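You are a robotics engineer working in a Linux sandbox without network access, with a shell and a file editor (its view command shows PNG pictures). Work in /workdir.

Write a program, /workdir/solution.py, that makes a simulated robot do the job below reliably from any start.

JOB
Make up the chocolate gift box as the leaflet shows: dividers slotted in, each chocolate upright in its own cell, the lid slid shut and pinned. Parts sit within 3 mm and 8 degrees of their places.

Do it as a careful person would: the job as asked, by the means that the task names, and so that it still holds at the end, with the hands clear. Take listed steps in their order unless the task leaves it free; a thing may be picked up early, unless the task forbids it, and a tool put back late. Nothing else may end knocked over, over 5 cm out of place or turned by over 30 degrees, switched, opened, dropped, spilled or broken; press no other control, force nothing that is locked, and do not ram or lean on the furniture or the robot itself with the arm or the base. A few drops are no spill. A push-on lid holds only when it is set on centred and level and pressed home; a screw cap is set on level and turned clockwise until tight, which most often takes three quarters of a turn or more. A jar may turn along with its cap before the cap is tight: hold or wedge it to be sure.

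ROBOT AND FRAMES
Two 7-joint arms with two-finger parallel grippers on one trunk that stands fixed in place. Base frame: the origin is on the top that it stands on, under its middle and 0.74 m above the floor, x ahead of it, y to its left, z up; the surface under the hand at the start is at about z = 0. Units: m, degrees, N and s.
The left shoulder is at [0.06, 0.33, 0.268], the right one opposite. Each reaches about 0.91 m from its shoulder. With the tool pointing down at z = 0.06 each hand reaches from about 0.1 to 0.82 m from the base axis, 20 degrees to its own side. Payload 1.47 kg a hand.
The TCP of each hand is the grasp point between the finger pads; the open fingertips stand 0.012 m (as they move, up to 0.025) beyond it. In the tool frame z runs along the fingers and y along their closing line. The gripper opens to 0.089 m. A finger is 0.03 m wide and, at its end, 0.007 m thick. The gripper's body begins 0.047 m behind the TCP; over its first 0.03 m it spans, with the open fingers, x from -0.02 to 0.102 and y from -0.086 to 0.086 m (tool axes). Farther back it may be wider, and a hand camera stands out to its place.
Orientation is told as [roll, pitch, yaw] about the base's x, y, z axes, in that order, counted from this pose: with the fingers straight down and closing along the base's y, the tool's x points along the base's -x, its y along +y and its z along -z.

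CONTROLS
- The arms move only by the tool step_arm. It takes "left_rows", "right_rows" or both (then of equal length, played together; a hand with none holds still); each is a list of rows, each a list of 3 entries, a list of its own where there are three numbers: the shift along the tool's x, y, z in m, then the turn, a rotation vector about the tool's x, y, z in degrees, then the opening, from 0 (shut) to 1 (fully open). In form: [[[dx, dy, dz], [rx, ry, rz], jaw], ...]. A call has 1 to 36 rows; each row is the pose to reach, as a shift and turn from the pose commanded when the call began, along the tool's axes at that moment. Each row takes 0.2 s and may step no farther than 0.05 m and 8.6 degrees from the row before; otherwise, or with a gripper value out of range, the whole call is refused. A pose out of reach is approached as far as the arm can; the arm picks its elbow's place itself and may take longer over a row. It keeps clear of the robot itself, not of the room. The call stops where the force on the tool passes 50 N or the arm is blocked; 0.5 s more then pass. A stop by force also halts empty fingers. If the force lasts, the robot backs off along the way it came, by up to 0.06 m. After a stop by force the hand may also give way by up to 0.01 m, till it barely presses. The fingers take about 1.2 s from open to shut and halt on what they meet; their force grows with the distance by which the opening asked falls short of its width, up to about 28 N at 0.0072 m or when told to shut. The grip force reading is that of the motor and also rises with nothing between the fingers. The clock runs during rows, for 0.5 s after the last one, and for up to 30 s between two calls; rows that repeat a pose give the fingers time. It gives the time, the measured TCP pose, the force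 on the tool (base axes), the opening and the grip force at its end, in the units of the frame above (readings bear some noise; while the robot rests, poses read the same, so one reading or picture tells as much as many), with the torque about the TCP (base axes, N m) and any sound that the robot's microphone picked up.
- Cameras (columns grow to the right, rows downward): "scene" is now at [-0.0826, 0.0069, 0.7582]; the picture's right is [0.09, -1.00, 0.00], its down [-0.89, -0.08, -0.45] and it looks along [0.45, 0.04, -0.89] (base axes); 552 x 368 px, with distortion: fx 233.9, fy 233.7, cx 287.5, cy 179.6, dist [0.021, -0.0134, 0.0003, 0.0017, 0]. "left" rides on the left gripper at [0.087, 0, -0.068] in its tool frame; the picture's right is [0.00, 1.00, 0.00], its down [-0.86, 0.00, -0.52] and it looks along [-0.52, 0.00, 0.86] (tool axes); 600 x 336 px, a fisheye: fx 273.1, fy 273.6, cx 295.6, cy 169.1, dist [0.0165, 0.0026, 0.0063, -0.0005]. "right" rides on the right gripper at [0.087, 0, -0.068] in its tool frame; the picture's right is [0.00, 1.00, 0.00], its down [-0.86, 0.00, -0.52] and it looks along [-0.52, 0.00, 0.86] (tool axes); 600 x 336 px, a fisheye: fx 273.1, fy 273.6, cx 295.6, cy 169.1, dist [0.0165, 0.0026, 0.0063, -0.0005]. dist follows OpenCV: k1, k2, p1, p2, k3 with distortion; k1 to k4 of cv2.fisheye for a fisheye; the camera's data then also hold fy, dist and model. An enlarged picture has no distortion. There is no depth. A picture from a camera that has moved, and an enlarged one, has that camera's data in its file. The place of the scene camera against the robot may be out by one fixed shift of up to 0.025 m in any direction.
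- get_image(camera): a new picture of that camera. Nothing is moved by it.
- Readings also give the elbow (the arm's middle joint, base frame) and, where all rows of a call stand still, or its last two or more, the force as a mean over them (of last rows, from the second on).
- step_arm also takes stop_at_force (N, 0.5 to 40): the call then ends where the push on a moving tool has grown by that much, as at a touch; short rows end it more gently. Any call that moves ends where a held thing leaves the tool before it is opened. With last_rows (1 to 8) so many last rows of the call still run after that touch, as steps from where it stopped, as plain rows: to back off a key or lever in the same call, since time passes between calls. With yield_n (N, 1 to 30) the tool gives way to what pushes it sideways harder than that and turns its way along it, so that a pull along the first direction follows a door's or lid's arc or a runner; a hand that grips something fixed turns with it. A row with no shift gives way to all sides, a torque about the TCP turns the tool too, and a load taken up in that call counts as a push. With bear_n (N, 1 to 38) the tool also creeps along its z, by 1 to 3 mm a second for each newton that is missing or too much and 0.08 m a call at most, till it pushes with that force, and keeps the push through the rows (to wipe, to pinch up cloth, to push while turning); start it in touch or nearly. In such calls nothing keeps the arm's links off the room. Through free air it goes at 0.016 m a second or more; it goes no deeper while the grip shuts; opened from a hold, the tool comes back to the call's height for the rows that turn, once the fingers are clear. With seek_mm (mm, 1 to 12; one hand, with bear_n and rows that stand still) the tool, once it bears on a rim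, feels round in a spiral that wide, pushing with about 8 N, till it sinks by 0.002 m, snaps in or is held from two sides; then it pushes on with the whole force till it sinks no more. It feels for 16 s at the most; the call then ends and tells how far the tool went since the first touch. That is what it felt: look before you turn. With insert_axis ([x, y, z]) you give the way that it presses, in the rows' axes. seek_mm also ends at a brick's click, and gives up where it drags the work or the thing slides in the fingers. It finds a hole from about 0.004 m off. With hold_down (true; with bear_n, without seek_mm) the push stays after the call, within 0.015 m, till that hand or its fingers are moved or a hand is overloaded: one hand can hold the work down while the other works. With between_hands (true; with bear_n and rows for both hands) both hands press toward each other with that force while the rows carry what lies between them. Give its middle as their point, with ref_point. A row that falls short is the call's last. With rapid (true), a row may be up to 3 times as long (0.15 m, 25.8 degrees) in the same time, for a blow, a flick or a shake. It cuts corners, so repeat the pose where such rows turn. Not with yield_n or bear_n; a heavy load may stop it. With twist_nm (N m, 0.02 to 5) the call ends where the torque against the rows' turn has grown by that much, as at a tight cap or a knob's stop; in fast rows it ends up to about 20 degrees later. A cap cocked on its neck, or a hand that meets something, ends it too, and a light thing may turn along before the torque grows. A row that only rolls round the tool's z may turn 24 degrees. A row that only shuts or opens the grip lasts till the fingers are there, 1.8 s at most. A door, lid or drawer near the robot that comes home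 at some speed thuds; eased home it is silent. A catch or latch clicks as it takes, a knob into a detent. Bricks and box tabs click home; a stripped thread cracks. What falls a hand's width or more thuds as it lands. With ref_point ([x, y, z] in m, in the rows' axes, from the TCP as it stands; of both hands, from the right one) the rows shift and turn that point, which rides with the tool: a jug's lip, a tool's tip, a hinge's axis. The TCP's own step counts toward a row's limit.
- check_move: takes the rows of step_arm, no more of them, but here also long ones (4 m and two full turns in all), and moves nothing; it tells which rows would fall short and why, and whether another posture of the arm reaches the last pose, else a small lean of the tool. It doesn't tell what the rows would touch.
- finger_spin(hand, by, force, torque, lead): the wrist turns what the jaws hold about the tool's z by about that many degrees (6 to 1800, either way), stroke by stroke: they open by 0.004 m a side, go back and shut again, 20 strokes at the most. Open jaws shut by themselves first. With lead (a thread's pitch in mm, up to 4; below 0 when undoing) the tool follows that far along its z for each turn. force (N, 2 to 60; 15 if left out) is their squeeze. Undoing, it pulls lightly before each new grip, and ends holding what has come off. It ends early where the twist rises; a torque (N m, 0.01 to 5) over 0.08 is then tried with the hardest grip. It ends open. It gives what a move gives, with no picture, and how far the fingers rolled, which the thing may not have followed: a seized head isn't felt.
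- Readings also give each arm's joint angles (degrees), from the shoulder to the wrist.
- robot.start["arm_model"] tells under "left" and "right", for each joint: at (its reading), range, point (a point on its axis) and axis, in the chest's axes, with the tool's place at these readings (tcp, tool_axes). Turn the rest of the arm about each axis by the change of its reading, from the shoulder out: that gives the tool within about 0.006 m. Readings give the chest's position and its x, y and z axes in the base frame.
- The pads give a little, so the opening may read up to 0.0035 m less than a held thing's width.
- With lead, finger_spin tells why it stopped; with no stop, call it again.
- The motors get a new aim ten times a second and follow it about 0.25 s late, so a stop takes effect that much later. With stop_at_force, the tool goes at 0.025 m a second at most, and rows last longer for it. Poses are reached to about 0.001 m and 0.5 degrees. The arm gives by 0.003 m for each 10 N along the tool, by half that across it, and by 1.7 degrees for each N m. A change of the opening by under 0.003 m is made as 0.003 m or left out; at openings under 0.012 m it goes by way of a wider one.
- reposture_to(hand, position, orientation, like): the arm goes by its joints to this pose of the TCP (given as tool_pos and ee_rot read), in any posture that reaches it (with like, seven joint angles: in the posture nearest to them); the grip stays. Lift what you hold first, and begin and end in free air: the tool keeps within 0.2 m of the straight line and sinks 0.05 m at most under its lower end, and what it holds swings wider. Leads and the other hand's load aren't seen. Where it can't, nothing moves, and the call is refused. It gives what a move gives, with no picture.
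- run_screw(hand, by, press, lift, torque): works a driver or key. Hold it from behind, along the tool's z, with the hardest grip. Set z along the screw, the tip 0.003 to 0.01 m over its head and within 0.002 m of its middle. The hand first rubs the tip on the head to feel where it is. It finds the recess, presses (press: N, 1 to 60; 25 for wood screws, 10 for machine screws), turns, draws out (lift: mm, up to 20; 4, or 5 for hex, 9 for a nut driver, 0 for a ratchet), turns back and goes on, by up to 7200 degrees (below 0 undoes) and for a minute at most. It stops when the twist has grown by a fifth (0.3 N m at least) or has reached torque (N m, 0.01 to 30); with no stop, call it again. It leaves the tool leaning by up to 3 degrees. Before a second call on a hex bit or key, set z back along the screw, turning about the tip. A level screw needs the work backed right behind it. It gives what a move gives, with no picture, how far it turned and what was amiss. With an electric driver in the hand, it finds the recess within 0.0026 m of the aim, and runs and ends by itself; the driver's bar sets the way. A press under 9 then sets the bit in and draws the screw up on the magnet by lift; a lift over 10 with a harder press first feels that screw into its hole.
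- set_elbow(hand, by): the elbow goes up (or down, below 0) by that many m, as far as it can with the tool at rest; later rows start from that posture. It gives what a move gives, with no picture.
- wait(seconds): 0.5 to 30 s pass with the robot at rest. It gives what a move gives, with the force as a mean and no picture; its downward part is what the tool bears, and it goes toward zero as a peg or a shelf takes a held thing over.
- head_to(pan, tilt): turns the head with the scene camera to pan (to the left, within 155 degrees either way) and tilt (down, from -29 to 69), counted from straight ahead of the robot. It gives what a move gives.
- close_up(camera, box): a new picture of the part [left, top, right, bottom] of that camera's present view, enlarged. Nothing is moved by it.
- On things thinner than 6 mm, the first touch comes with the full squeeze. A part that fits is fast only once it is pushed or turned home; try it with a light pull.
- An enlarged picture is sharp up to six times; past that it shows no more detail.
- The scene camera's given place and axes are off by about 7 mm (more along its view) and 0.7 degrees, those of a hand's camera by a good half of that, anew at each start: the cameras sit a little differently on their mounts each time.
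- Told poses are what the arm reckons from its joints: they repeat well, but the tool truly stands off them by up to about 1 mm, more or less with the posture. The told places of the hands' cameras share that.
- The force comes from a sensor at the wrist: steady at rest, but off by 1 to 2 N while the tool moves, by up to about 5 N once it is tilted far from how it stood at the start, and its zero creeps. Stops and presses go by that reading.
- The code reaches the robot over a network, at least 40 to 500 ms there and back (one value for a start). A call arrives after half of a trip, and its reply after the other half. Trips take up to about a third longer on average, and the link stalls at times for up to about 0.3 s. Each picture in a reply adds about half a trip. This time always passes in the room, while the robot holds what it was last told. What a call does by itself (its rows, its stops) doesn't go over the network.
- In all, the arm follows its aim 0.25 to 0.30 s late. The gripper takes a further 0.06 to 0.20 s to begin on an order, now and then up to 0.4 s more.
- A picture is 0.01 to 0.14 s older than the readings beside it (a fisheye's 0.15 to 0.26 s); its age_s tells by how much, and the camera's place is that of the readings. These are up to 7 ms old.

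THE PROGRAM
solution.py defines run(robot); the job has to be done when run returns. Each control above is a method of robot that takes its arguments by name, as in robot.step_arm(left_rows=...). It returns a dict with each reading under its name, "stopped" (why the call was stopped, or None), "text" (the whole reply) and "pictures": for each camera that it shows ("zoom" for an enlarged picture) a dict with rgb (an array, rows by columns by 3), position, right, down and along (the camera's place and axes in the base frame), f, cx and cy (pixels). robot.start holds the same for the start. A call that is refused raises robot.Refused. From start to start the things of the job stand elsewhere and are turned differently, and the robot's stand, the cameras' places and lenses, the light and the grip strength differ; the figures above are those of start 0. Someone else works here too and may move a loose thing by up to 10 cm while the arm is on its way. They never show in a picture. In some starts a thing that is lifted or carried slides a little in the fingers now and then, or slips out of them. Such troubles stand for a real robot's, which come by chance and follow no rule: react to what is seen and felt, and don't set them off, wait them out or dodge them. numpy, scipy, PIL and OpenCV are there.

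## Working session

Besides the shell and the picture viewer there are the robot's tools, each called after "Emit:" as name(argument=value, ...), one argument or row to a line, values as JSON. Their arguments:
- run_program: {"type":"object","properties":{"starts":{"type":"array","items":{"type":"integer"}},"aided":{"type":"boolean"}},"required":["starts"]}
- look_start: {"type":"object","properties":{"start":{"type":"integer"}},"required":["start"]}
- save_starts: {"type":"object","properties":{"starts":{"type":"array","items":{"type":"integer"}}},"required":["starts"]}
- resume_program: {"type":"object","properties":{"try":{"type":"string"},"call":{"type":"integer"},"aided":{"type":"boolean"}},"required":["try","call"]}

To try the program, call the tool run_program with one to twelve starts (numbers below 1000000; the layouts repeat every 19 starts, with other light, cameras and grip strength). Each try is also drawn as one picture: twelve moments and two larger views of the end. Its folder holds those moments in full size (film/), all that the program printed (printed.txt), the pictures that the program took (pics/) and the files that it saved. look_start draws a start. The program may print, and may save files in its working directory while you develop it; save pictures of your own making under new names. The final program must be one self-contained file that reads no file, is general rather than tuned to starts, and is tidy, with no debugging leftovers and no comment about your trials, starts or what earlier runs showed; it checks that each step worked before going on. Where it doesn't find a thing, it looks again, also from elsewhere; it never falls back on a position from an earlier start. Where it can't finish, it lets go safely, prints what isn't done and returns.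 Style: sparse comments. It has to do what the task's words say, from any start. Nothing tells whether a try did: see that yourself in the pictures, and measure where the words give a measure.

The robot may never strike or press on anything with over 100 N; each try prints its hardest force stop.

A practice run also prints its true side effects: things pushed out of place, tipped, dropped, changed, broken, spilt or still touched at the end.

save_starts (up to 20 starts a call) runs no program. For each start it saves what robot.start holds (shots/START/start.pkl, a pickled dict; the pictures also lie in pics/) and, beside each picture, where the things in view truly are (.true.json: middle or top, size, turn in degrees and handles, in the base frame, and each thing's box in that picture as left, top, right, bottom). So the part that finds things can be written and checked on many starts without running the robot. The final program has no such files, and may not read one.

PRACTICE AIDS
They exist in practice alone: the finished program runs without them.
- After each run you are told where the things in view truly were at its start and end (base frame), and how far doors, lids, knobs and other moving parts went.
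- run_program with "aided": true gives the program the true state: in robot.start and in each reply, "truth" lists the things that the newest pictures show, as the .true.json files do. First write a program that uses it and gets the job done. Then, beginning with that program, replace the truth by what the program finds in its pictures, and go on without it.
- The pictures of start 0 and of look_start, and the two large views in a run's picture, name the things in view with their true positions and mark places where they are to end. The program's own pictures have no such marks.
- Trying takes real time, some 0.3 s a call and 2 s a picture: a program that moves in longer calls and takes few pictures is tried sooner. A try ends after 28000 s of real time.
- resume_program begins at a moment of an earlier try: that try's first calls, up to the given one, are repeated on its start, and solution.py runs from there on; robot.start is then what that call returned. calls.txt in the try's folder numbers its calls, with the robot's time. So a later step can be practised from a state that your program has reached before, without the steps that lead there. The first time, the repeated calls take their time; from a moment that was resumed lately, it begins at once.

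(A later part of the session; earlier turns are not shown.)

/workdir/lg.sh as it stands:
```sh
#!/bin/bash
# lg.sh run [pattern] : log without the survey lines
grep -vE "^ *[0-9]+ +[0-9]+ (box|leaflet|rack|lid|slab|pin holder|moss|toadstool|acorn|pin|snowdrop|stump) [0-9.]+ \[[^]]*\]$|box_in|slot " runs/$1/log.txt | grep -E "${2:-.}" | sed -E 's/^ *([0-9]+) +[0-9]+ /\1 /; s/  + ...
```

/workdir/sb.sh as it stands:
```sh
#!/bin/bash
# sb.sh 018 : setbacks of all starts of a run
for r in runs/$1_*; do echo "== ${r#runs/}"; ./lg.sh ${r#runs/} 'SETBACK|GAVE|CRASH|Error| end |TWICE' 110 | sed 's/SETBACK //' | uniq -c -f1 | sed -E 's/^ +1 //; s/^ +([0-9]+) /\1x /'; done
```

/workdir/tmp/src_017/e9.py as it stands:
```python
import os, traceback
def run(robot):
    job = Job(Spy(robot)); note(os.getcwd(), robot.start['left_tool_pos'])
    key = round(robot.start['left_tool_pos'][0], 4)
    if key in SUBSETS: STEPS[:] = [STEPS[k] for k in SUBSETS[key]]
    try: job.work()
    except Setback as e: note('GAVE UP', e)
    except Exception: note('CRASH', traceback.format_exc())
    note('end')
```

```bash
cd /workdir && cat src/50_find.py src/60_handle.py
```

```text
# ---------------------------------------------------------------- finding things

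ON_TABLE = (0.01, 0.01, 0.7 * MM, 0.2, 0.2, 3)
ANYHOW = (0.01, 0.01, 0.01, 0.5, 0.5, 3)


def kind_at(views, middle):
    """Which chocolate, if not the pin, the pictures show at a place."""
    ball = middle + 14 * MM * DIRECTIONS[::10]
    near = [view for view in views if view.sees(ball).mean() > 0.8] or views

    def share(colours):
        return max(view.shows(colours, ball).mean() for view in near)

    signs = {MOSS: share("green"), TOADSTOOL: 2 * share("red"), ACORN: 50 * share("gold"),
             STUMP: share("bark brown wood"), SNOWDROP: 0.15}
    kind = max(signs, key=signs.get)
    return PIN if kind is TOADSTOOL and share("red") < 0.35 else kind


def table_extent(views, room):
    mosaic = Mosaic(views, 0, room.low, room.high, 5 * MM)
    table = np.float32(coloured(mosaic.tones, "table"))
    _, labels, stats, _ = cv2.connectedComponentsWithStats(np.uint8(cv2.blur(table, (7, 7)) > 0.5))
    large = 1 + np.flatnonzero(stats[1:, cv2.CC_STAT_AREA] > 0.15 * stats[1:, cv2.CC_STAT_AREA].max())
    return np.percentile(mosaic.points[np.isin(labels, large), :2], (0.2, 99.8), axis=0)


def screens_of(things):
    return [(thing.T, thing.shape.blocks) for thing in things]


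class Finder(Mover):
    """Finds the things with the hands' cameras."""

    def __init__(self, robot):
        super().__init__(robot)
        self.box, self.views, self.surveys = None, [], 0

    def overview(self, hand, x, y):
        poses = []
        for dx, turn in itertools.product((0, 0.04, -0.04, 0.08), (0, 20, -20, 180)):
            poses.append(hand.chain.looking_at((x + dx, y, 0), 0.46, turn - 90 * hand.chain.sense, 0))
        self.reach(hand, poses, 2.0 * np.arange(len(poses)), gap=FULL_OPENING)
        hand.rest()
        return hand.picture(np.array([0, -0.13, 1]), 37)

    def find_table(self):
        """Finds the table's edges and colour, each arm keeping to its own side."""
        views = []
        for hand in self.hands:
            hand.move(shifted(hand.aim, max(0.0, 0.34 - hand.aim[2, 3]) * Z))
        for hand in self.hands:
            goal = pose(hand.chain.shoulder + (0.34, 0, 0.09), tool_axes(180, 15))
            if not self.follow(hand, goal, hand.chain.posture(goal)[0][0]):
                raise Setback("the arms cannot get to look at the table")
            hand.rest()
            hand.table_tint = table_tint([hand.picture(Z, 35)])
            views.append(hand.picture(np.array([0, -0.2, 1]), 55))
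        (_, self.room.low[1]), self.room.high = table_extent(views, self.room)

    def spot(self, views, kind, yaws=(0,), near=None, without=(), z=0.0):
        """The thing of this kind, standing at height z, that the pictures show best, and how well it matches."""
        low, high = (self.room.low, self.room.high) if near is None else (near[:2] - 0.25, near[:2] + 0.25)
        T, _ = Mosaic(views, z + kind.z, low, high, 4 * MM, without).best_match(kind.patches, yaws)
        size = norm(kind.shape.points[:, :2]).max() + 0.03
        mosaic = Mosaic(views, z + kind.z, T[:2, 3] - size, T[:2, 3] + size, size / 130, without)
        T, score = mosaic.best_match(kind.patches, heading(T[:3, 0]) + np.arange(-3, 4) if len(yaws) > 1 else yaws)
        return Thing(kind, shifted(T, z * Z)), score

    def box_in(self, view, spread=ON_TABLE, heights=(0,)):
        """The box's pose from one picture taken from above."""
        box, score = best_of(self.spot([view], BOX, range(0, 180, 5), self.box.middle, z=z) for z in heights)
        fits = [fit_edges([view], BOX.shape, box.T @ flat_pose(0, 0, turn, z), spread)
                for turn in (0, 90, 180, 270) for z in (-spread[2] / 2, 0, spread[2] / 2)]
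        T, share = max(fits, key=lambda fit: fit[1] + 0.04 * view.hand.calibrated * fit[0][:3, 0] @ self.box.T[:3, 0])
        note("box_in", round(score, 2), np.reshape([f[1] for f in fits], (4, -1)).max(1))
        if score < 0.4 or share < 0.5:
            raise Setback("the box is not where it was")
        return T

    def calibrate(self, hand):
        """Finds the errors of the hand's camera mount and joints, from pictures of the box from all sides."""
        doubt = np.r_[[4 * MM] * 3, [0.3] * 3, [0.15] * 7, 0.02, 0.02, 5]
        noise = np.array([0.15 * MM, 0.15 * MM, 0.25 * MM, 0.06, 0.06, 0.04])
        sightings = []

        def adopt(x):
            mount, hand.offsets, box = np.split(x * doubt, (6, 13))
            hand.mount = nudged(np.eye(4), mount)
            return flat_pose(*self.box.T[:2, 3] + box[:2], heading(self.box.T[:3, 0]) + box[2])

        def misses(x):
            box = adopt(x)
            return np.concatenate([x, *(offset(box, view.locate() @ seen) / noise for view, seen in sightings)])

        for radius, distance, slants in ((0.135, 0.3, (0, 12)), (0.11, 0.22, (38, 28))):
            sides = []
            for _ in range(3):
                view = self.look(hand, self.box.middle, radius, distance, slants,
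                                 lambda _, side: sum(max(0, 110 - abs(wrap(side - other))) for other in sides) / 10)
                sides.append(heading(hand.T[:3, 0]))
                if len(sightings) < 3:
                    self.box.T = self.box_in(view, ANYHOW, np.arange(-0.024, 0.025, 0.006))
                T, _ = fit_edges([view], BOX.shape, fit_edges([view], BOX.shape, self.box.T, ANYHOW)[0], ANYHOW, 1.5 * MM)
                sightings.append((view, inv(view.T) @ T))
            fit = least_squares(misses, np.zeros(16), method="lm")
            note("cal worst %.1f" % abs(fit.fun).max())
            if abs(fit.fun).max() > 6:
                adopt(np.zeros(16))
                raise Setback(f"the {hand.side} camera's pictures of the box disagree")
            self.box.T = adopt(fit.x)
        hand.rest()
        hand.aim, hand.calibrated = hand.T, True
        note("cal", hand.side, mm(hand.mount), hand.offsets, mm(self.box.T)[[0, 1, 5]])

    def survey(self):
        """Looks over the whole table, each time from other places."""
        room = self.room
        dx, dy = ((0, 0), (0.06, 0.06), (-0.05, -0.05))[self.surveys % 3]
        self.surveys += 1
        ys = np.linspace(room.low[1] + 0.25, room.high[1] - 0.25, 4) + dy
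        x = np.clip(room.high[0] - 0.44, 0.24, 0.32) + dx
        self.views = [self.overview(hand, x, y) for hand, part in zip(self.hands, (ys[:2], ys[:1:-1])) for y in part]
        self.take_stock()

    def take_stock(self):
        """Notes what the survey's pictures show."""
        room, views, things = self.room, self.views, []
        for view in views:
            view.locate()
        searches = {BOX: range(0, 180, 5), LEAFLET: range(-60, 61, 3), RACK: range(0, 180, 5), LID: range(0, 360, 4),
                    SLAB: range(0, 90, 5), HOLDER: (0,)}
        for kind, yaws in searches.items():
            thing, score = self.spot(views, kind, yaws, without=[t for t in things if t.kind is not LID])
            note(kind.name, round(score, 2), mm(thing.T)[[0, 1, 5]])
            if score > 0.45 * sum(patch[3] for patch in kind.patches):
                things.append(thing)
            elif kind is BOX:
                raise Setback("the box is nowhere to be seen")
        things += [Thing(RACK_FULL, t.T) for t in things if t.kind is RACK]
        gaudy = [t for t in things if t.kind in (BOX, LEAFLET)] + room.fixtures
        wooden = [t for t in things if t.kind in (RACK_FULL, HOLDER)] + [Thing(BAR, t.T) for t in things if t.kind is LID]
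        shiny = [t for t in things if t.kind in (LID, SLAB)]
        low = np.array([table_extent(views, room)[0, 0], room.low[1]])
        for colours, least, without in (("green red gold", 0.2, gaudy), ("gold brown bark wood tan cream", 0.42, gaudy + wooden),
                                        ("pale cream", 0.5, gaudy + wooden + shiny)):
            mosaic = Mosaic(views, 16 * MM, low + (0.01 + 0.04 * ("pale" in colours), 0.01), room.high - 0.02, 2 * MM, without)
            for _ in range(12):
                for thing in things:
                    mosaic.erase(thing.T[:3, 3], (thing.kind in SMALL) * 20 * MM)
                T, score = mosaic.best_match([patch(colours, (-11, 11), (-11, 11), 14)])
                if score < least:
                    break
                middle = T[:3, 3] + 16 * MM * Z
                things.append(Thing(kind_at(views, middle), pose(middle)))
                note(things[-1].kind.name, round(score, 2), mm(T)[[0, 1]])
        if self.box and self.box.T[:3, 0] @ things[0].T[:3, 0] < 0:
            things[0].T = things[0].T @ flat_pose(0, 0, 180)
        room.things, self.box = things, things[0]

    def screens(self, thing):
        return screens_of(other for other in self.room.things + self.room.fixtures if other is not thing)

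    def with_either_hand(self, thing, action):
        for hand in self.hands_for(thing.middle):
            with contextlib.suppress(NoWay):
                return action(hand)
        raise NoWay(f"neither hand can get at the {thing.kind.name}")

    def look_down_on(self, thing, radius):
        return self.with_either_hand(thing, lambda hand: self.look(hand, thing.middle, radius, 0.28, (0, 10, 20, 35)))

    def find_box(self, hand):
        self.box.T = self.box_in(self.look(hand, self.box.middle, 0.135, 0.3, (0, 12)))

    def inspect(self, hand, thing, slants=(55, 45, 30, 15)):
        """Finds the pose of a chocolate or the pin from close pictures, taken from different sides."""
        middle, views, outlines = thing.T[:3, 3], [], []
        steps = np.arange(0.02, 0.15, 0.008)[:, None]

        def cost(eye, side):
            sight = unit(eye - middle)
            hidden = self.room.headroom(middle - 0.01 * Z + steps * sight, 12 * MM, [thing]).min() < 0
            behind = np.maximum(middle + 0.029 * Z - steps[:5] * sight, (-9, -9, 0.013))
            cluttered = self.room.headroom(behind, 12 * MM, [thing]).min() < 0
            return 6 * hidden + 2 * cluttered + sum(max(0, 55 - angle_between(sight, view.eye - middle)) / 3 for view in views)

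        while len(views) < 4:
            views.append(self.look(hand, middle, 0.05, 0.21, slants, cost))
            outlines.append(outline_near(views[-1], thing.kind, middle))
            if len(views) > 1:
                T, share, lead = fit_round(views, outlines, thing.kind, middle, self.screens(thing))
                note("inspect", thing.kind.name, mm(T)[:3], "tilt %.0f share %.2f lead %.2f" % (angle_between(T[:3, 2], Z), share, lead))
                if share > 0.55 and lead > 0.12 * (3.9 - len(views)):
                    thing.T = pose(T[:3, 3]) if angle_between(T[:3, 2], Z) < 7 and thing.kind is not PIN else level(T)
                    return
        raise Setback(f"the pictures of the {thing.kind.name} disagree")
# ---------------------------------------------------------------- handling things

HOVER = 0.05
NEARLY = (2 * MM, 2 * MM, 1.5 * MM, 0.5, 0.5, 1)
STANDING = (2 * MM, 2 * MM, 0.1 * MM, 0.2, 0.05, 1)


def moved_with(T, old, new):
    return new @ inv(old) @ T


class Grips:
    """Tool poses in a thing's frame that have a point of it between the fingers: aside from their middle, at a depth from their tips."""

    def __init__(self, point, width, yaws, leans=(0,), asides=(0,), depths=(0,)):
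        turns = np.array([pose(point, tool_axes(yaw, lean)) for yaw in yaws for lean in leans])
        slides = np.array([pose((-aside * MM, 0, depth * MM - fingertip(width))) for aside in asides for depth in depths])
        self.poses, self.width = (turns[:, None] @ slides).reshape(-1, 4, 4), width
        self.yaw, self.lean, self.aside, self.depth = np.array(list(itertools.product(yaws, leans, asides, depths)), float).T
        self.costs = np.zeros(len(self.poses))


def plain_grips(thing):
    """Grips from above on a round thing, whichever way it lies."""
    for width in 2 * thing.shape.radius + np.array([1, 5]) * MM:
        grips = Grips((0, 0, 0), width, range(0, 360, 10), range(-30, 46, 15), (0, -5, 5, -9, 9, -12, 12), (5,))
        grips.poses = inv(thing.T) @ pose(thing.T[:3, 3] if thing.kind is PIN else thing.middle) @ grips.poses
        points = abs(carried(np.linalg.inv(grips.poses), thing.shape.points))
        needed = 2 * np.where(points[..., 0] < 15 * MM, points[..., 1], 0).max(1)
        grips.costs = abs(grips.lean) / 30 + abs(grips.aside) / 5 + np.minimum(abs(needed - width) / MM, 8)
        grips.costs[abs(grips.poses[:, 2, 1]) > (0.8 if thing.kind is PIN else 1)] = np.inf
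        yield grips


class Handler(Finder):
    """Takes things up and puts them down."""

    def refit(self, views, thing, spread=NEARLY, screens=(), reach=3 * MM, shifts=((0, 0, 0),), least=0.45):
        fits = [fit_edges(views, thing.shape, thing.T @ pose(shift), spread, reach, screens) for shift in shifts]
        T, share = max(fits, key=lambda fit: fit[1] - 10 * norm(offset(thing.T, fit[0])[:3]))
        note("refit", thing.kind.name, mm(inv(thing.T) @ T), round(share, 2))
        if share < least:
            raise Setback(f"the {thing.kind.name} is not where it should be")
        thing.T = T

    def crowding(self, poses, gap, without=()):
        """A cost for how near the open hand comes to other things at these poses."""
        costs = np.full(len(poses), np.inf)
        free = np.flatnonzero((poses[:, 2, 2] < -0.4) & (abs(poses[:, 2, 1]) < 0.55))
        for margin, cost in ((1.5 * MM, 4), (4 * MM, 1.5), (9 * MM, 0)):
            free = free[self.hand_clear(poses[free], gap, margin, MM, without)]
            costs[free] = cost + 6 * abs(poses[free, 2, 1])
        return costs

    def approach(self, thing, grips, play):
        """Takes an open hand above the thing; returns the hand and the grip that it is to take."""
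        poses, gap = thing.T @ grips.poses, grips.width + play
        costs = grips.costs + self.crowding(poses, gap, [thing, *self.room.all(RACK_FULL)[:thing.kind in DIVIDERS]])
        hand, k = self.with_either_hand(thing, lambda hand: (hand, self.reach(hand, poses, costs, HOVER, gap)))
        hand.rest()
        note("approach", thing.kind.name, hand.side, grips.yaw[k], grips.lean[k], grips.aside[k], grips.depth[k], "cost %.1f" % costs[k])
        return hand, grips.poses[k]

    def lower(self, hand, goal, last=0.015, force=2.5):
        """Goes down to the goal, feeling its way over the last part; returns how much is left."""
        if hand.aim[2, 3] > goal[2, 3] + last + MM:
            hand.move(raised(goal, last), step=0.015)
        hand.move(goal, step=0.003, stop_at_force=force)
        return hand.T[2, 3] - goal[2, 3] if hand.stopped else 0.0

    def grasp(self, hand, thing, grip, width, squeeze):
        if self.lower(hand, thing.T @ grip, 0.03) > 1.5 * MM:
            raise Setback(f"the fingers met something beside the {thing.kind.name}")
        gap = hand.gap
        hand.jaws(max(0.0, width - squeeze), dwell=4)
        note("grasp", thing.kind.name, round(width, 4), hand.opening, hand.squeeze, hand.force)
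        if not hand.gap + 1.2 * MM < hand.opening < width + 4 * MM:
            hand.jaws(gap, dwell=3)
            raise Setback(f"the fingers missed the {thing.kind.name}")
        hand.taken_at = hand.T
        hand.load = Thing(thing.kind, shifted(inv(grip), offset(hand.T, thing.T @ grip)[:3] * (1, 0, 1)))
        self.room.things = [other for other in self.room.things if other is not thing]
        self.lift(hand)

    def lift(self, hand, by=HOVER):
        if hand.move(raised(hand.aim, 0.01), raised(hand.aim, by), step=0.015):
            raise Setback(f"the {hand.side} hand was stopped as it rose")

    def let_go(self, hand, by):
        hand.load = None
        hand.jaws(hand.opening + by, dwell=3)
        self.lift(hand)

    def put_back(self, hand):
        self.reach(hand, [hand.taken_at], above=HOVER)
        self.lower(hand, hand.taken_at, 0.025)
        self.let_go(hand, 10 * MM)

    def push(self, hand, start, way, yaws, force):
        """Sets the shut fingers' tips at start and pushes along the way, till the force is reached."""
        poses = Grips(start, 0, yaws).poses
        goal = poses[self.reach(hand, poses, above=HOVER, gap=0)]
        if self.lower(hand, goal, 0.03) == 0 or way[2] < 0:
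            hand.move(shifted(goal, way), step=0.002, stop_at_force=force)
        hand.move(shifted(hand.aim, -3 * MM * unit(way)))
        self.lift(hand)

    def free_spots(self, hand, radius):
        """Places on the bare table with room around them, where the hand works easily."""
        room = self.room
        spots = np.array([(x, y, MM) for x in np.arange(0.14, room.high[0] - 0.05, 0.02)
                          for y in np.arange(room.low[1] + 0.1, room.high[1] - 0.1, 0.02)])
        spots = spots[room.headroom(spots, radius) > 0]
        costs = abs(norm((spots - hand.chain.shoulder)[:, :2]) - 0.36) + 0.3 * norm(spots - self.box.middle)
        costs += 0.1 * (room.headroom(spots, radius + 0.025) < 0) + 0.15 * (room.headroom(spots + 0.1 * Z, radius + 0.09) < 0)
        picks = []
        while len(picks) < 6 and np.isfinite(costs).any():
            picks.append(spots[costs.argmin()] * (1, 1, 0))
            costs[norm(spots - picks[-1]) < 0.06] = np.inf
        return picks

    def set_down(self, hand, tilt_cost=lambda tilt: 0):
        """Puts a round thing on a free spot, at the tilt that costs least; if it has to lie, with its top toward the arm."""
        load, poses, costs = hand.load, [], []
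        for lean in range(-40, 66, 5):
            held = Thing(load.kind, pose(axes=tool_axes(0, lean)) @ load.T)
            foot = np.r_[held.middle[:2], apply(held.T, held.shape.points)[:, 2].min()]
            for drop in (0.3, 2, 4, 6, 9, 12):
                poses.append(pose(drop * MM * Z - foot, tool_axes(0, lean)))
                costs.append(tilt_cost(held.tilt) + drop / 3 + abs(lean) / 40)
        places = np.array([flat_pose(*spot[:2], yaw) for spot in self.free_spots(hand, 0.045) for yaw in range(0, 360, 20)])
        poses = (places.reshape(-1, 1, 4, 4) @ poses).reshape(-1, 4, 4)
        costs = np.add.outer(np.arange(len(places)) / 60, costs).ravel() + self.crowding(poses, hand.opening + 12 * MM)
        axes = poses[:, :3, :3] @ load.T[:3, 2]
        costs += (abs(axes[:, 2]) < 0.6) * abs(wrap(heading(axes) - heading(hand.chain.shoulder - poses[:, :3, 3]))) / 90
        goal = poses[self.reach(hand, poses, costs, HOVER)]
        self.lower(hand, goal, 0.03, 2)
        thing = Thing(load.kind, hand.T @ load.T)
        note("set down", mm(thing.T)[:3], "tilt %.0f" % thing.tilt, "drop %.1f" % (apply(thing.T, thing.shape.points)[:, 2].min() * 1e3))
        self.let_go(hand, 12 * MM)
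        self.room.things.append(thing)
        return thing

    def take_round(self, thing, choices):
        """Takes up a chocolate or the pin, by the first of the choices of grips that allows it; returns the hand."""
        for grips in choices:
            with contextlib.suppress(NoWay):
                hand, grip = self.approach(thing, grips, 9 * MM)
                break
        else:
            raise NoWay(f"there is no room for the fingers beside the {thing.kind.name}")
        seen = Thing(thing.kind, thing.T)
        self.refit([hand.picture_of(thing.middle, 0.04)], seen, (2 * MM, 2 * MM, 2 * MM, 1, 1, 0.01), self.screens(thing), least=0.4)
        sight = seen.T[:3, 3] - apply(hand.T, hand.chain.camera[:3, 3])
        change = seen.T[:3, 3] - thing.T[:3, 3]
        thing.T = shifted(thing.T, change - sight * change[2] / sight[2])
        check(thing)
        self.grasp(hand, thing, grip, min(grips.width, np.ptp(thing.shape.points @ grip[:3, 1])), (6 if thing.kind is PIN else 4.5) * MM)
        return hand

    def take_upright(self, thing, final_grips, other_grips, tilt_cost):
        """Takes up a round thing by one of its final grips, first setting it down anew for as long as none is possible."""
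        for _ in range(5):
            self.with_either_hand(thing, lambda hand: self.inspect(hand, thing))
            with contextlib.suppress(NoWay):
                return self.take_round(thing, final_grips(thing))
            thing = self.set_down(self.take_round(thing, other_grips(thing)), tilt_cost)
        raise Setback(f"the {thing.kind.name} cannot be taken upright")
```

```bash
cd /workdir && cat src/70_job.py src/dbg0.py src/e9.py build.sh off.py vt.py vw.py
```

```text
# ---------------------------------------------------------------- the job

# The fingertips stay above the dividers, at this height.
TIP_LEVEL = 25.9 * MM


def grid(xs=(0,), ys=(0,), zs=(0,)):
    return np.array(list(itertools.product(xs, ys, zs))) * MM


def turns_of(T, step):
    return np.array([T @ flat_pose(0, 0, yaw) for yaw in range(0, 360, step)])


def wall_clearance(poses, gap):
    """How far the fingers stay from the box at these tool poses in its frame."""
    points = hand_points(round(gap, 3))[0]
    points = carried(poses, points[points[:, 2] > 0])[:, :, None]
    return norm(points - np.clip(points, *BOX.shape.blocks.swapaxes(0, 1))).min((1, 2))


def wall_costs(poses, gap, ample):
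    clearance = wall_clearance(poses, gap)
    return np.where(clearance > 0.3 * MM, np.maximum(0, ample - clearance) / MM, np.inf)


def cell_poses(place, held, width):
    """Tool poses in the box's frame for letting a chocolate go above its place, and their costs."""
    poses = turns_of(place, 5) @ inv(held)
    poses[:, 2, 3] = TIP_LEVEL + fingertip(width)
    return poses, wall_costs(poses, width + 2 * MM, 5 * MM)


def righting_grips(thing):
    """Grips by which a chocolate can be stood up, then any."""
    grips = Grips(-3 * MM * Z, 2 * thing.shape.radius, range(0, 360, 15), range(-180, 180, 5), (0, -5, 5, -9, 9), (4, 7))
    lean = np.clip(grips.lean, -35, 60)
    fall = (15 + grips.aside * np.sign(lean)) * np.sin(np.radians(abs(lean))) + grips.depth * np.cos(np.radians(lean)) - 8
    grips.costs = abs(grips.lean - lean) / 5 + np.maximum(fall, 0) / 3 + abs(grips.aside) / 10 + abs(lean) / 60 - grips.depth / 6
    yield grips
    yield from plain_grips(thing)


class Job(Handler):
    def __init__(self, robot):
        super().__init__(robot)
        self.done, self.to_do = [], list(STEPS)
        self.attempt = 0

    def contents(self):
        return [Thing(BAR if kind is LID else kind, self.box.T @ place) for kind, place in self.done]

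    def loose(self, kind):
        """The thing of this kind that lies most freely, or another one after two attempts."""
        things = sorted(self.room.all(kind), key=lambda t: sum(self.room.headroom(t.middle[None], r, [t])[0] < 0 for r in (0.02, 0.03, 0.04)))
        if not things:
            raise Setback(f"no {kind.name} is to be seen")
        return things[self.attempt // 2 % len(things)]

    def look_twice(self):
        """Looks closely where the survey shows too many of a kind, and behind the large things if it shows too few."""
        surplus = {kind: len(self.room.all(kind)) - sum(step[0] is kind for step in self.to_do) for kind in SMALL}
        doubtful = [kind for kind in SMALL if surplus[kind] > 0] + [BOX, RACK, HOLDER, LID, SLAB] * (min(surplus.values()) < 0)
        for thing in self.room.all(*doubtful):
            with contextlib.suppress(NoWay):
                self.views.append(self.look_down_on(thing, 0.08 if thing.kind in SMALL else 0.18))
        if doubtful:
            note("LOOK TWICE", {k.name: v for k, v in surplus.items() if v})
            self.take_stock()

    def free_hands(self):
        for hand in self.hands:
            if hand.T[2, 3] < 0.09:
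                self.lift(hand)
        for hand in self.hands:
            if hand.load and hand.load.kind in SMALL:
                self.set_down(hand)
            elif hand.load:
                self.put_back(hand)

    def get_ready(self):
        """Frees the hands and finds everything anew."""
        self.free_hands()
        if self.left.table_tint is None:
            self.find_table()
        self.survey()
        for hand in (self.left, self.right):
            if not hand.calibrated:
                self.calibrate(hand)
                self.take_stock()
        self.look_twice()
        self.with_either_hand(self.box, self.find_box)
        self.room.things += [thing for thing in self.contents() if thing.kind is BAR]

    def sight_load(self, hand, views, spread, **how):
        """Measures the held thing and the box in the same pictures; returns the thing."""
        held = Thing(hand.load.kind, hand.T @ hand.load.T)
        self.refit(views, held, spread, screens_of([self.box]), **how)
        self.refit(views, self.box, screens=screens_of([held, *self.contents()][held.kind is LID:]))
        hand.load.T = inv(hand.T) @ held.T
        check(held)
        return held

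    # Dividers

    def divider_in_rack(self, kind):
        """Tells the dividers in the rack's slots apart by the ends and notches along their tops."""
        rack = self.loose(RACK)
        view = self.look_down_on(rack, 0.13)
        rack.T = self.spot([view], RACK, range(0, 180, 5), rack.middle)[0].T
        self.refit([view], rack, ON_TABLE)
        run, shifts = np.arange(-0.1, 0.1, 0.25 * MM), np.arange(-0.018, 0.018, 0.25 * MM)
        marks = [(kind.shape.half - 0.3 * MM, 5, 1)] + [(notch, 25, 2) for notch in kind.shape.notches_on_top]
        found = []
        for y in (-0.063, 0.063, -0.021, 0.021):
            top = apply(rack.T, run[:, None] * X + (0, y, 0.0286) + grid(ys=(-0.6, 0, 0.6))[:, None])
            slope = norm(np.gradient(sample(view.image, view.project(top)).mean(0), axis=0))
            scores = np.min([weight * np.interp(shifts + sign * at, run, ndimage.maximum_filter1d(slope, window))
                             for at, window, weight in marks for sign in (-1, 1)], 0)
            note("slot", y, round(4 * scores.max(), 2))
            if scores.max() > 0.04:
                found.append(rack.T @ pose((shifts[scores.argmax()], y, 0)))
        if not found:
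            raise Setback(f"no {kind.name} is in the rack")
        T = found[self.attempt // 2 % len(found)]
        return Thing(kind, flat_pose(*T[:2, 3], heading(T[:3, 0]), 0.0188))

    def take_divider(self, kind):
        divider = self.divider_in_rack(kind)
        grips = Grips((0, 0, 0), 3 * MM, (0, 180), range(-30, 31, 10), (0,), (1.3, 0, -2, -4, -6))
        grips.costs = abs(grips.lean) / 3 - grips.depth
        hand, grip = self.approach(divider, grips, 17 * MM)
        view = hand.picture(np.array([0, -0.2, 1]), 25)
        self.refit([view], divider, STANDING, screens_of(self.room.all(RACK)), 1.5 * MM, grid(range(-2, 3)))
        self.grasp(hand, divider, grip, grips.width, grips.width)
        return hand

    def slot_divider(self, kind, place):
        hand = self.take_divider(kind)
        places = turns_of(place, 180)
        place = places[self.reach(hand, self.box.T @ places @ inv(hand.load.T), above=0.065)]
        hand.rest()

        def sight(shifts):
            view = hand.picture(np.array([0, -0.03, 1]), 33)
            held = self.sight_load(hand, [view], (MM, 0.7 * MM, MM, 0.3, 0.5, 0.5), reach=MM, shifts=shifts)
            note("  rel", mm(inv(self.box.T @ place) @ held.T))
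            return moved_with(hand.T, held.T, self.box.T @ place)

        hand.move(shifted(sight(grid(range(-8, 9), zs=(0, -2, -4, -6))), 0.048 * Z), step=0.004, stop_at_force=3)
        goal = sight(grid(range(-3, 4)))
        for k in range(8):
            left = hand.T[2, 3] - goal[2, 3]
            if k % 2:
                here = hand.T
                hand.move(*[turned(shifted(here, (0.7 + 0.15 * k) * MM * toward(a) - MM * Z), 0.3 * math.sin(a / 35) * Z, here[:3, 3])
                            for a in range(0, 720, 45)], here)
                goal = shifted(here, -left * Z)
            else:
                left += 2 * MM * (k > 0)
                hand.move(shifted(goal, left * Z))
            heights = np.r_[np.arange(left, min(left - 4 * MM, 0.029), -MM), np.arange(min(left - 4 * MM, 0.029), -4 * MM, -1.5 * MM)]
            hand.move(*[shifted(goal, h * Z) for h in heights], stop_at_force=3)
            note("down", k, "left %.1f" % ((hand.T[2, 3] - goal[2, 3]) / MM))
            if hand.T[2, 3] - goal[2, 3] < min(3 + 3 * k, 12) * MM:
                self.let_go(hand, 8 * MM)
                return hand
            goal = sight(grid(range(-2, 3)) if hand.T[2, 3] - goal[2, 3] > 0.028 else grid())
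        raise Setback(f"the {kind.name} does not go into its slots")

    def seat_divider(self, hand, divider, place):
        """Presses down on the half of a divider that stands higher."""
        top = max(apply(divider.T, grid((-45, 45), zs=(9.85,))), key=lambda point: point[2])
        self.push(hand, top + 5 * MM * Z, (0.022 - top[2] - 5 * MM) * Z, heading(divider.T[:3, 0]) + np.array([0, 180]), 8)

    # Chocolates

    def packing_grips(self, thing, place):
        """Grips that can put a chocolate straight into its cell."""
        if thing.tilt < 35:
            shape, z = thing.shape, HOLDS[thing.kind] - WAIST
            width = 2 * max(np.interp(z, shape.z, shape.r), shape.r[shape.z > z].max())
            grips = Grips(z * Z, width, range(0, 360, 10), (0,), (0, -3, 3, -7, 7, -10, 10))
            for k, aside in enumerate(grips.aside[:7]):
                poses, costs = cell_poses(place, inv(grips.poses[k]), width)
                fine = np.isfinite(costs)
                reached = [np.isfinite(self.postures(hand, self.box.T @ poses[fine])[:, 0]) for hand in self.hands]
                grips.costs[grips.aside == aside] = abs(aside) / 4 + min(costs[fine][reached[0] & reached[1]], default=np.inf)
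            yield grips

    def pack_chocolate(self, kind, place):
        steady = math.degrees(math.atan2(kind.shape.r[0], WAIST)) - 12
        hand = self.take_upright(self.loose(kind), lambda thing: self.packing_grips(thing, place), righting_grips,
                                 lambda tilt: tilt / 5 if tilt < steady else 12 + abs(tilt - 100) / 10)
        poses, costs = cell_poses(place, hand.load.T, hand.opening)
        goal = poses[self.reach(hand, self.box.T @ poses, costs, HOVER)]
        hand.rest()
        self.sight_load(hand, [hand.picture(np.array([0, 0.05, 1]), 33)], (2 * MM, 2 * MM, 0.7 * MM, 2, 2, 0.01))
        miss = (place - goal @ hand.load.T)[:3, 3] * (1, 1, 0) + MISPLACE()
        goals = np.array([shifted(goal, share * miss) for share in np.linspace(1, 0, 6)])
        goal = goals[np.minimum(wall_clearance(goals, hand.opening + 2 * MM), 0.3 * MM).argmax()]
        note("  miss", miss * 1e3, "clear", wall_clearance(goal[None], hand.opening + 2 * MM) * 1e3)
        left = self.lower(hand, self.box.T @ goal, 0.035, 2)
        note("  left", round(left * 1e3, 1), mm(inv(self.box.T @ place) @ hand.T @ hand.load.T)[:3])
        if left > 5 * MM:
            raise Setback(f"the {kind.name} does not go into its cell")
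        self.let_go(hand, 2 * MM)
        return hand

    def centre_chocolate(self, hand, thing, place):
        """Pinches a chocolate's top and draws it to the middle of its cell."""
        z = TIP_LEVEL - place[2, 3]
        grips = Grips(z * Z, 2 * np.interp(z, thing.shape.z, thing.shape.r), range(0, 360, 15), (0,), range(-12, 13, 2))
        miss = (inv(self.box.T) @ thing.T - place)[:3, 3] * (1, 1, 0)
        poses, gap = shifted(place, miss) @ grips.poses, grips.width + 3 * MM
        costs = wall_costs(poses, gap, 2 * MM) + wall_costs(place @ grips.poses, gap, 2 * MM) + (grips.aside / 8) ** 2
        k = self.reach(hand, self.box.T @ poses, costs - abs(poses[:, :3, 1] @ unit(miss)), HOVER, gap)
        if self.lower(hand, self.box.T @ poses[k], 0.025, 2) < 3 * MM:
            hand.jaws(grips.width - PINCH, dwell=3)
            note("pinch", thing.kind.name, grips.aside[k], miss @ poses[k][:3, :3] * 1e3, round(grips.width, 4), hand.opening, hand.squeeze, hand.force)
            hand.move(self.box.T @ place @ grips.poses[k], step=MM)
            note("  drawn", hand.opening, hand.squeeze, hand.force)
            hand.jaws(gap, dwell=3)
        self.lift(hand)

    # Lid and pin

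    def take_lid(self):
        lid = self.loose(LID)
        view = self.look_down_on(lid, 0.14)
        lid.T = self.spot([view], LID, range(0, 360, 4), lid.middle)[0].T
        self.refit([view], lid, ON_TABLE)
        grips = Grips((PIN_X, 0, 6 * MM), 11.1 * MM, (90, 270), range(-30, 31, 10), (0,), (0, -2, -4, -6))
        grips.costs = abs(grips.lean) / 3 - grips.depth + np.where(15 * np.sin(np.radians(abs(grips.lean))) + grips.depth < 2, 0, np.inf)
        hand, grip = self.approach(lid, grips, 14 * MM)
        self.refit([hand.picture(np.array([0, -0.1, 1]), 33)], lid, STANDING)
        self.grasp(hand, lid, grip, grips.width, grips.width)
        return hand

    def slide_lid(self, kind, place):
        """Sets the lid's front edge on the ledge in the mouth of the grooves and pushes it home."""
        hand = self.take_lid()
        self.reach(hand, [self.box.T @ place @ inv(hand.load.T)], above=HOVER)
        hand.rest()
        views = [hand.picture_of(apply(hand.T @ hand.load.T, x * X), 0.09) for x in (0.05, -0.04)]
        self.sight_load(hand, views, (MM, MM, MM, 0.5, 1, 0.5), shifts=grid(ys=(0, -4, 4), zs=(0, -4)))

        def at(out, up=0.5, dip=0):
            lid = shifted(place, (out * MM, 0, up * MM))
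            return self.box.T @ turned(lid, -dip * Y, apply(lid, -0.0755 * X)) @ inv(hand.load.T)

        hand.move(at(149, 50, 2), step=0.02)
        if self.lower(hand, at(149, -1, 2), 0.012, 1.5) > 4 * MM:
            raise Setback("the lid does not come down on its ledge")
        way = [(140, -0.5, 2), (125, 0, 1), (100,), (75,), (50,), (25,), (-2,)]
        for k, stage in enumerate(way):
            before = self.box.middle
            stuck = hand.move(at(*stage), step=0.004, stop_at_force=8) and stage[0] > 0
            view = hand.picture_of(apply(self.box.T, (0.04, 0, 0.04)), 0.09)
            self.refit([view], self.box, screens=screens_of([Thing(BAR, hand.T @ hand.load.T), *self.contents()]),
                       shifts=grid(range(-24, 1, 4)), least=0)
            note("lid", stage[0], hand.force, mm(inv(self.box.T @ place) @ hand.T @ hand.load.T))
            if stuck or norm(self.box.middle - before) > 6 * MM:
                hand.move(*[at(*stage) for stage in way[k::-1]], at(155, 0, 2), step=0.005, stop_at_force=15)
                raise Setback("the lid sticks in its grooves")
        self.let_go(hand, 10 * MM)
        self.room.things.append(Thing(BAR, self.box.T @ place))
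        return hand

    def push_lid(self, hand, lid, place):
        out = offset(self.box.T @ place, lid.T)[0]
        self.push(hand, apply(lid.T, (0.091, 0, 0.012)), -(out + 6 * MM) * lid.T[:3, 0], heading(lid.T[:3, 1]) + np.array([0, 180]), 8)

    def set_pin(self, kind, place):
        grips = Grips(-2 * MM * Z, 18 * MM, range(0, 360, 15), range(-35, 21, 5), (0, -4, 4, -7, 7, -10, 10), (3, 5))
        grips.costs = abs(grips.lean) / 30 + abs(grips.aside) / 5 - grips.depth / 3
        hand = self.take_upright(self.loose(PIN), lambda pin: [grips], plain_grips, lambda tilt: abs(tilt - 78) / 5)
        places = turns_of(shifted(place, 9 * MM * Z), 10)
        poses = self.box.T @ places @ inv(hand.load.T)
        place = places[self.reach(hand, poses, self.crowding(poses, hand.opening + 8 * MM), 0.04)]
        hand.rest()
        held = self.sight_load(hand, [hand.picture(Z, 33)], (2 * MM, 2 * MM, 0.7 * MM, 4, 4, 0.01))
        goal = moved_with(hand.T, held.T, self.box.T @ place)
        for aside in grid((0, 2.5, -2.5, 5, -5)):
            trial = shifted(goal, rot(heading(goal[:3, 0]) * Z) @ aside)
            hand.move(shifted(trial, 0.028 * Z), step=0.01)
            left = self.lower(hand, trial, 0.03)
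            note("pin left", round(left * 1e3, 1), hand.force)
            if left < 5 * MM:
                self.let_go(hand, 8 * MM)
                return hand
            hand.move(shifted(trial, 0.028 * Z), step=0.01)
        raise Setback("the pin does not go into its hole")

    def press_pin(self, hand, pin, place):
        self.push(hand, apply(pin.T, 0.012 * Z), (place[2, 3] - pin.T[2, 3] - 7 * MM) * Z, range(0, 360, 15), 8)

    # The steps

    def measure(self, hand, kind, place):
        """The part as it sits at its place in the box, or None if it is not there."""
        diagonal = heading(self.box.T[:3, 0]) + 45
        target = apply(self.box.T, place[:3, 3] * (0.5, 0.5, 1))
        views = []
        for _ in range(2):
            views.append(self.look(hand, target, 0.105, 0.22, (20, 12), lambda eye, side: abs(wrap(side - diagonal, 90)) / 10
                                   + sum(40 * (0.15 - norm(eye - view.eye)) for view in views)))
        part = Thing(BAR if kind is LID else kind, self.box.T @ place)
        self.refit(views, self.box, screens=screens_of([part, *self.contents()]), shifts=grid((0, -4, 4), (0, -4, 4)))
        part.T = self.box.T @ place
        if kind in DIVIDERS:
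            spread, shifts = (0.5 * MM, 0.5 * MM, 2 * MM, 2, 3, 0.3), grid(zs=range(0, 21, 3))
        elif kind is LID:
            spread, shifts = (3 * MM, MM, 0.5 * MM, 0.3, 0.3, 0.3), grid(range(0, 25, 3))
        elif kind is PIN:
            spread, shifts = (MM, MM, 3 * MM, 2, 2, 0.01), grid(zs=range(0, 16, 3))
        else:
            spread, shifts = (3 * MM, 3 * MM, 0.3 * MM, 1, 1, 0.01), grid(range(-6, 7, 3), range(-6, 7, 3))
        with contextlib.suppress(Setback):
            self.refit(views, part, spread, screens_of([self.box, *self.contents()]), 2.5 * MM, shifts, 0.44 if kind in SMALL else 0.55)
            note("CHECK", kind.name, mm(inv(self.box.T @ place) @ part.T))
            check(part)
            return part
        return None

    def settle(self, hand, kind, place):
        """Tells whether the part is in the box, and nudges it to its place if it is a little off."""
        nudge = {LONG: self.seat_divider, SHORT: self.seat_divider, LID: self.push_lid, PIN: self.press_pin}.get(kind, self.centre_chocolate)
        for allowed in (1.8, 1.8, 2.2, 2.6, 3):
            part = self.measure(hand, kind, place)
            if part is None:
                return False
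            ends = grid((-60, 60)) if kind in DIVIDERS else grid()
            if norm(apply(part.T, ends) - apply(self.box.T @ place, ends)).max() < allowed * MM:
                return True
            nudge(hand, part, place)
        raise Setback(f"the {kind.name} does not sit in its place")

    def add(self, kind, place):
        put_in = {LONG: self.slot_divider, SHORT: self.slot_divider, LID: self.slide_lid, PIN: self.set_pin}.get(kind, self.pack_chocolate)
        if self.attempt or not self.done:
            self.get_ready()
        if self.attempt and self.settle(self.hands[self.attempt % 2], kind, place):
            return
        if not self.settle(put_in(kind, place), kind, place):
            raise Setback(f"the {kind.name} is not to be seen in its place")

    def work(self):
        while self.to_do and self.attempt < 6:
            try:
                note("STEP", self.to_do[0][0].name, mm(self.to_do[0][1])[:2])
                self.add(*self.to_do[0])
                self.done.append(self.to_do.pop(0))
                self.attempt = 0
            except (Setback, self.robot.Refused) as setback:
                note("SETBACK", setback)
                self.attempt += 1
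        with contextlib.suppress(Setback):
            self.free_hands()
        for hand in self.hands:
            with contextlib.suppress(Setback):
                if hand.load:
                    self.lower(hand, shifted(hand.aim, -hand.aim[2, 3] * Z), 1.0)
                    self.let_go(hand, 10 * MM)
                self.park(hand)
import time, pickle
np.set_printoptions(precision=2, suppress=True, linewidth=200)
_log = open('log.txt', 'w', buffering=1); _t0 = time.time(); SPY = None
def note(*a): _log.write('%4.0f %4.0f ' % (SPY.last['time_s'] if SPY else 0, time.time() - _t0) + ' '.join(str(x) for x in a) + '\n')
def mm(T): return offset(np.eye(4), T) * [1e3, 1e3, 1e3, 1, 1, 1]
class Spy:
    def __init__(s, robot):
        global SPY
        s.r = robot; s.start = robot.start; s.Refused = robot.Refused; s.truth = robot.start.get('truth'); s.last = robot.start; SPY = s; s.n = 0; s.seen = {}
    def __getattr__(s, n):
        def f(**k):
            try: r = getattr(s.r, n)(**k)
            except s.Refused as e:
                note('REFUSED', n, str(e)[:200], k.get('hand'), np.array(k.get('position', 0)), np.array(k.get('like', 0))); raise
            s.n += 1
            if 'time_s' in r: s.last = r
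            if r.get('truth'): s.truth = r['truth']; s.seen.update({(t['name'], tuple(np.round(t['centre'], 2))): t for t in s.truth})
            if r.get('stopped'): note('  stop', n, s.n, r['stopped'].split(';')[0][:110].replace('the force on the tool changed by as much as was asked', 'touch'))
            return r
        return f
_picture = Hand.picture; _count = itertools.count()
def picture(h, *a):
    v = _picture(h, *a); v.number = next(_count)
    rgb = np.uint8(np.clip(np.round(v.rgb), 0, 255))
    pickle.dump(dict(jpg=cv2.imencode('.png', rgb[:, :, ::-1], [cv2.IMWRITE_PNG_COMPRESSION, 1])[1], told=v.told, f=v.f, centre=v.centre, tool=h.T, opening=h.opening, side=h.side,
                     q=h.q, T=v.T, mount=h.mount, tint=h.table_tint, truth=SPY.truth, call=SPY.n, tag=' '.join(f.name for f in __import__('traceback').extract_stack()[-9:-1])), open('v%03d.pkl' % v.number, 'wb'))
    return v
Hand.picture = picture; TAG = ['']
_init = View.__init__
def init(v, hand, p): _init(v, hand, p); v.rgb = np.asarray(p['rgb'])
View.__init__ = init
def check(t):
    if not SPY.truth: return
    word = {'lid': 'lid', 'pin': 'pin', 'box': 'box'}.get(t.kind.name, t.kind.name + ('' if 'div' in t.kind.name else ' choc'))
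    c = [u for u in SPY.truth if word in u['name'] and 'holder' not in u['name']]
    if c:
        u = min(c, key=lambda u: norm(np.array(u['centre']) - t.middle))
        note('   true-est', t.kind.name, (u['centre'] - t.middle) * 1e3, 'tilt', u['tilt'], round(t.tilt), 'dyaw %.1f' % wrap(u['yaw'] - heading(t.T[:3, 0]), 90) if t.kind not in SMALL else '')
MISPLACE = lambda: 0
PINCH = 0.004
import os, traceback
def run(robot):
    key = round(robot.start['left_tool_pos'][0], 4)
    if key in SUBSETS:
        STEPS[:] = [STEPS[k] for k in SUBSETS[key]]; Job.look_twice = lambda s: None
        global MISPLACE
        rng = np.random.default_rng(int(key * 1e4)); MISPLACE = lambda: toward(rng.uniform(0, 360)) * rng.uniform(3, 5) * MM
    job = Job(Spy(robot)); note(os.getcwd(), robot.start['left_tool_pos'])
    try: job.work()
    except Exception: note('CRASH', traceback.format_exc())
    note('end', 'NOT DONE' if job.to_do else 'done', len(job.done))
#!/bin/bash
# build.sh [exp.py ...]: concatenates the parts (and experiment overrides) into solution.py
cd /workdir; : > solution.py; first=1
for f in src/[0-9][0-9]_*.py "$@"; do [ $first = 1 ] || printf '\n\n' >> solution.py; first=0; cat $f >> solution.py; done
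python3 -m py_compile solution.py && wc -l solution.py
cat src/[0-9][0-9]_*.py > lib.py
from lib import *
import pickle,glob,time,sys
from truth import truth
np.set_printoptions(precision=2,suppress=True,linewidth=180)
class FH:
    def __init__(s): s.mount=np.eye(4); s.white=None; s.q=None; s.E=np.eye(4)
    def error(s,q): return s.E
def load(f,h):
    p,tool,tr=pickle.load(open(f,'rb'))[:3]; h.T=pose(*tool); h.opening=p.get('opening',.0888); v=View(h,p); v.rgb=p['rgb']; v.name=f.split('/')[-1][:-4]; v.truth=tr; return v
def draw(v,items,out=None):
    im=v.rgb[:,:,::-1].copy()
    for T,sh in items:
        P=apply(T,sh.points); P=P[v.sees(P,[(a,b.blocks) for a,b in items])]
        for p in v.project(P): cv2.circle(im,tuple(np.round(p*16).astype(int)),10,(0,255,0),-1,cv2.LINE_AA,4)
    cv2.imwrite(out or f'/workdir/tmp/fit_{v.name}.png',im)
def mm(T): return offset(np.eye(4),T)*[1e3,1e3,1e3,1,1,1]
import lib
def note(*a): print(*a)
lib.note=note; lib.mm=mm
HANDS={}
def loadv(f,own=True):
    d=pickle.load(open(f,'rb')); h=FH() if own else HANDS.setdefault((f.rsplit('/',1)[0],d['side']),FH())
    h.T=d['tool']; h.opening=d['opening']; h.mount=d['mount']; h.table_tint=d['tint']; h.side=d['side']; T=d['told']; h.q=d.get('q'); h.E=d['T']@inv(T@h.mount) if 'T' in d else np.eye(4)
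    rgb=cv2.imdecode(d['jpg'],1)[:,:,::-1]
    v=View(h,dict(rgb=rgb,position=T[:3,3],right=T[:3,0],down=T[:3,1],along=T[:3,2],f=d['f'],cx=d['centre'][0],cy=d['centre'][1]))
    v.tool=h.T; v.opening=h.opening; v.extra=d.get('extra'); v.pads=d.get('pads',np.eye(4)); v.rgb=rgb; v.name=f.split('/')[-1][:-4]; v.truth=d['truth']; v.tag=d['tag']; v.call=d['call']; v.file=f; return v
class Fake:
    class Refused(Exception): pass
    def __init__(s,n): s.start=pickle.load(open(f'/workdir/shots/{n}/start.pkl','rb'))
# vt.py run t1 t2 : numbers of the views taken between two robot times
import sys,glob,pickle
run=sys.argv[1]; calls=[l.split() for l in open(f'runs/{run}/calls.txt') if 'close_up' in l]
print([(k,float(c[1])) for k,c in enumerate(calls) if float(sys.argv[2])<=float(c[1])<=float(sys.argv[3])])
# vw.py out cols size run n1 n2 ... : montage of saved views
import sys,pickle,cv2,numpy as np
out,cols,size,run=sys.argv[1],int(sys.argv[2]),int(sys.argv[3]),sys.argv[4]
ims=[]
for a in sys.argv[5:]:
    if not a.lstrip('-').isdigit(): run=a; continue
    import glob
    fs=sorted(glob.glob(f'runs/{run}/v*.pkl')); f=fs[int(a)] if int(a)<0 else f'runs/{run}/v{int(a):03d}.pkl'
    d=pickle.load(open(f,'rb')); i=cv2.imdecode(d['jpg'],1); i=cv2.resize(i,(size,size),interpolation=cv2.INTER_AREA if size<600 else cv2.INTER_CUBIC)
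    cv2.putText(i,f[5:-4].replace('start',''),(4,14),0,.45,(0,255,255),1); ims.append(i)
rows=-(-len(ims)//cols); M=np.zeros((size*rows,size*cols,3),np.uint8)
for k,i in enumerate(ims): M[k//cols*size:(k//cols+1)*size,k%cols*size:(k%cols+1)*size]=i
cv2.imwrite(out,M)
```

```bash
cd /workdir && ./sb.sh 018; ls runs/018_start14 | grep -v '^v'; ./lg.sh 018_start14 '.' 150 | tail -40; df -h . | tail -1
```

```text
== 018_start0
1152 end done 13
== 018_start10
716 the acorn slipped out of the fingers
996 the left hand finds no free way
1226 the lid sticks in its grooves
1230 the lid slipped out of the fingers
1411 end done 15
== 018_start11
2x 987 neither hand can get at the lid
6x 1308 the pin cannot be taken upright
2670 end NOT DONE 14
== 018_start14
695 the fingers missed the moss
1169 the fingers missed the pin
1225 LOOK TWICE {'snowdrop': 2}
3x 1271 the fingers missed the pin
1488 LOOK TWICE {'snowdrop': 2, 'stump': 3}
2x 1544 the fingers missed the pin
1617 end NOT DONE 14
== 018_start15
2x 134 the right camera's pictures of the box disagree
250 the box is not where it was
3x 332 the right camera's pictures of the box disagree
480 end NOT DONE 0
== 018_start17
6x 947 neither hand can get at the lid
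1278 end NOT DONE 13
== 018_start23
193 LOOK TWICE {'pin': 1, 'toadstool': -1}
979 there is no room for the fingers beside the acorn
1072 LOOK TWICE {'toadstool': -1, 'acorn': -1, 'stump': 1}
1124 there is no room for the fingers beside the acorn
1171 LOOK TWICE {'snowdrop': 1}
1221 there is no room for the fingers beside the acorn
1333 LOOK TWICE {'pin': 1, 'toadstool': -1, 'acorn': -1, 'stump': 1}
1385 there is no room for the fingers beside the acorn
1482 LOOK TWICE {'toadstool': -1, 'acorn': -1, 'stump': 1}
2x 1532 there is no room for the fingers beside the acorn
1631 end NOT DONE 9
== 018_start5
760 the moss is not where it should be
1079 the stump slipped out of the fingers
1553 the pin cannot be taken upright
1689 end done 15
== 018_start6
2x 123 the right camera's pictures of the box disagree
2x 248 the box is not where it was
2x 344 the right camera's pictures of the box disagree
415 end NOT DONE 0
== 018_start7
312 end done 2
== 018_start8
264 end done 2
== 018_start9
244 the pin slipped out of the fingers
394 end done 2
calls.txt
film
film.png
log.txt
pics
printed.txt
solution.py
1271 SETBACK the fingers missed the pin
1271 STEP pin [74.3 0. ]
1316 refit box [ 0.27 -0.01 0. 0.05 -0.06 -0.03] 0.75
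1316 refit pin [-0.07 -0.2 0.83 0.14 0.1 -0. ] 0.23
1331 inspect pin [189.79 374.72 10.8 ] tilt 78 share 0.92 lead 0.91
1338 approach pin left 0.0 -35.0 -7.0 5.0 cost 0.9
1338 refit pin [ 1.4 -0.76 -0.29 0.01 -0.03 -0. ] 1.0
1338 true-est pin [ 0.98 -0.51 -1.21] tilt 78 78 
1343 grasp pin 0.0179 0.0119 0.1 [-0.2 0. 0.2]
1344 SETBACK the fingers missed the pin
1344 STEP pin [74.3 0. ]
1391 refit box [ 0.28 0.35 0.33 -0.01 -0.05 0.02] 0.67
1391 refit pin [-0.44 0.15 1.23 -0.02 -0.06 0. ] 0.21
1403 inspect pin [188.8 374.32 9.96] tilt 78 share 0.95 lead 0.95
1411 approach pin left 0.0 -35.0 -10.0 5.0 cost 1.5
1411 refit pin [ 0.64 0.41 -0.16 0.01 0.04 -0. ] 0.99
1411 true-est pin [ 0.85 -0.44 -0.29] tilt 78 78 
1415 grasp pin 0.0179 0.0119 0.0 [-0.1 -0.3 0.3]
1417 SETBACK the fingers missed the pin
1417 STEP pin [74.3 0. ]
1456 REFUSED reposture_to it found no way there; nothing moved left [-0.02 -0.1 0.25] [ 61.72 11.29 30. 103.2 16.76 88.99 -136.27]
1488 LOOK TWICE {'snowdrop': 2, 'stump': 3}
1517 refit box [ 0.4 -0.01 -0.16 0.12 -0.19 -0.06] 0.77
1517 refit pin [ 0.2 0.35 0.12 0.12 0.05 -0. ] 0.22
1531 inspect pin [189.52 374.28 10.36] tilt 78 share 0.96 lead 0.62
1538 approach pin left 0.0 -35.0 -10.0 5.0 cost 1.5
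1538 refit pin [ 0.99 -0.16 -0.55 -0.02 0.01 -0. ] 0.99
1538 true-est pin [ 0.78 -0.55 -0.7 ] tilt 78 78 
1542 grasp pin 0.0179 0.0116 0.0 [-0.8 -0.1 0.8]
1544 SETBACK the fingers missed the pin
1544 STEP pin [74.3 0. ]
1587 refit box [-0.09 0.42 0.26 -0.02 0.03 0.04] 0.68
1587 refit pin [-0.75 0.38 2.28 -0. 0.28 -0. ] 0.19
1598 inspect pin [189.17 374.29 10.01] tilt 78 share 0.97 lead 0.96
1606 approach pin left 0.0 -35.0 -10.0 5.0 cost 1.5
1606 refit pin [ 0.78 -0.18 -0.34 -0. 0.02 -0. ] 0.98
1606 true-est pin [ 1.08 -0.41 -0.41] tilt 78 78 
1610 grasp pin 0.0179 0.0116 0.0 [-0.8 -0.2 0.3]
1612 SETBACK the fingers missed the pin
1617 end NOT DONE 14
/dev/vda        252G  5.4G   76G   7% /
```

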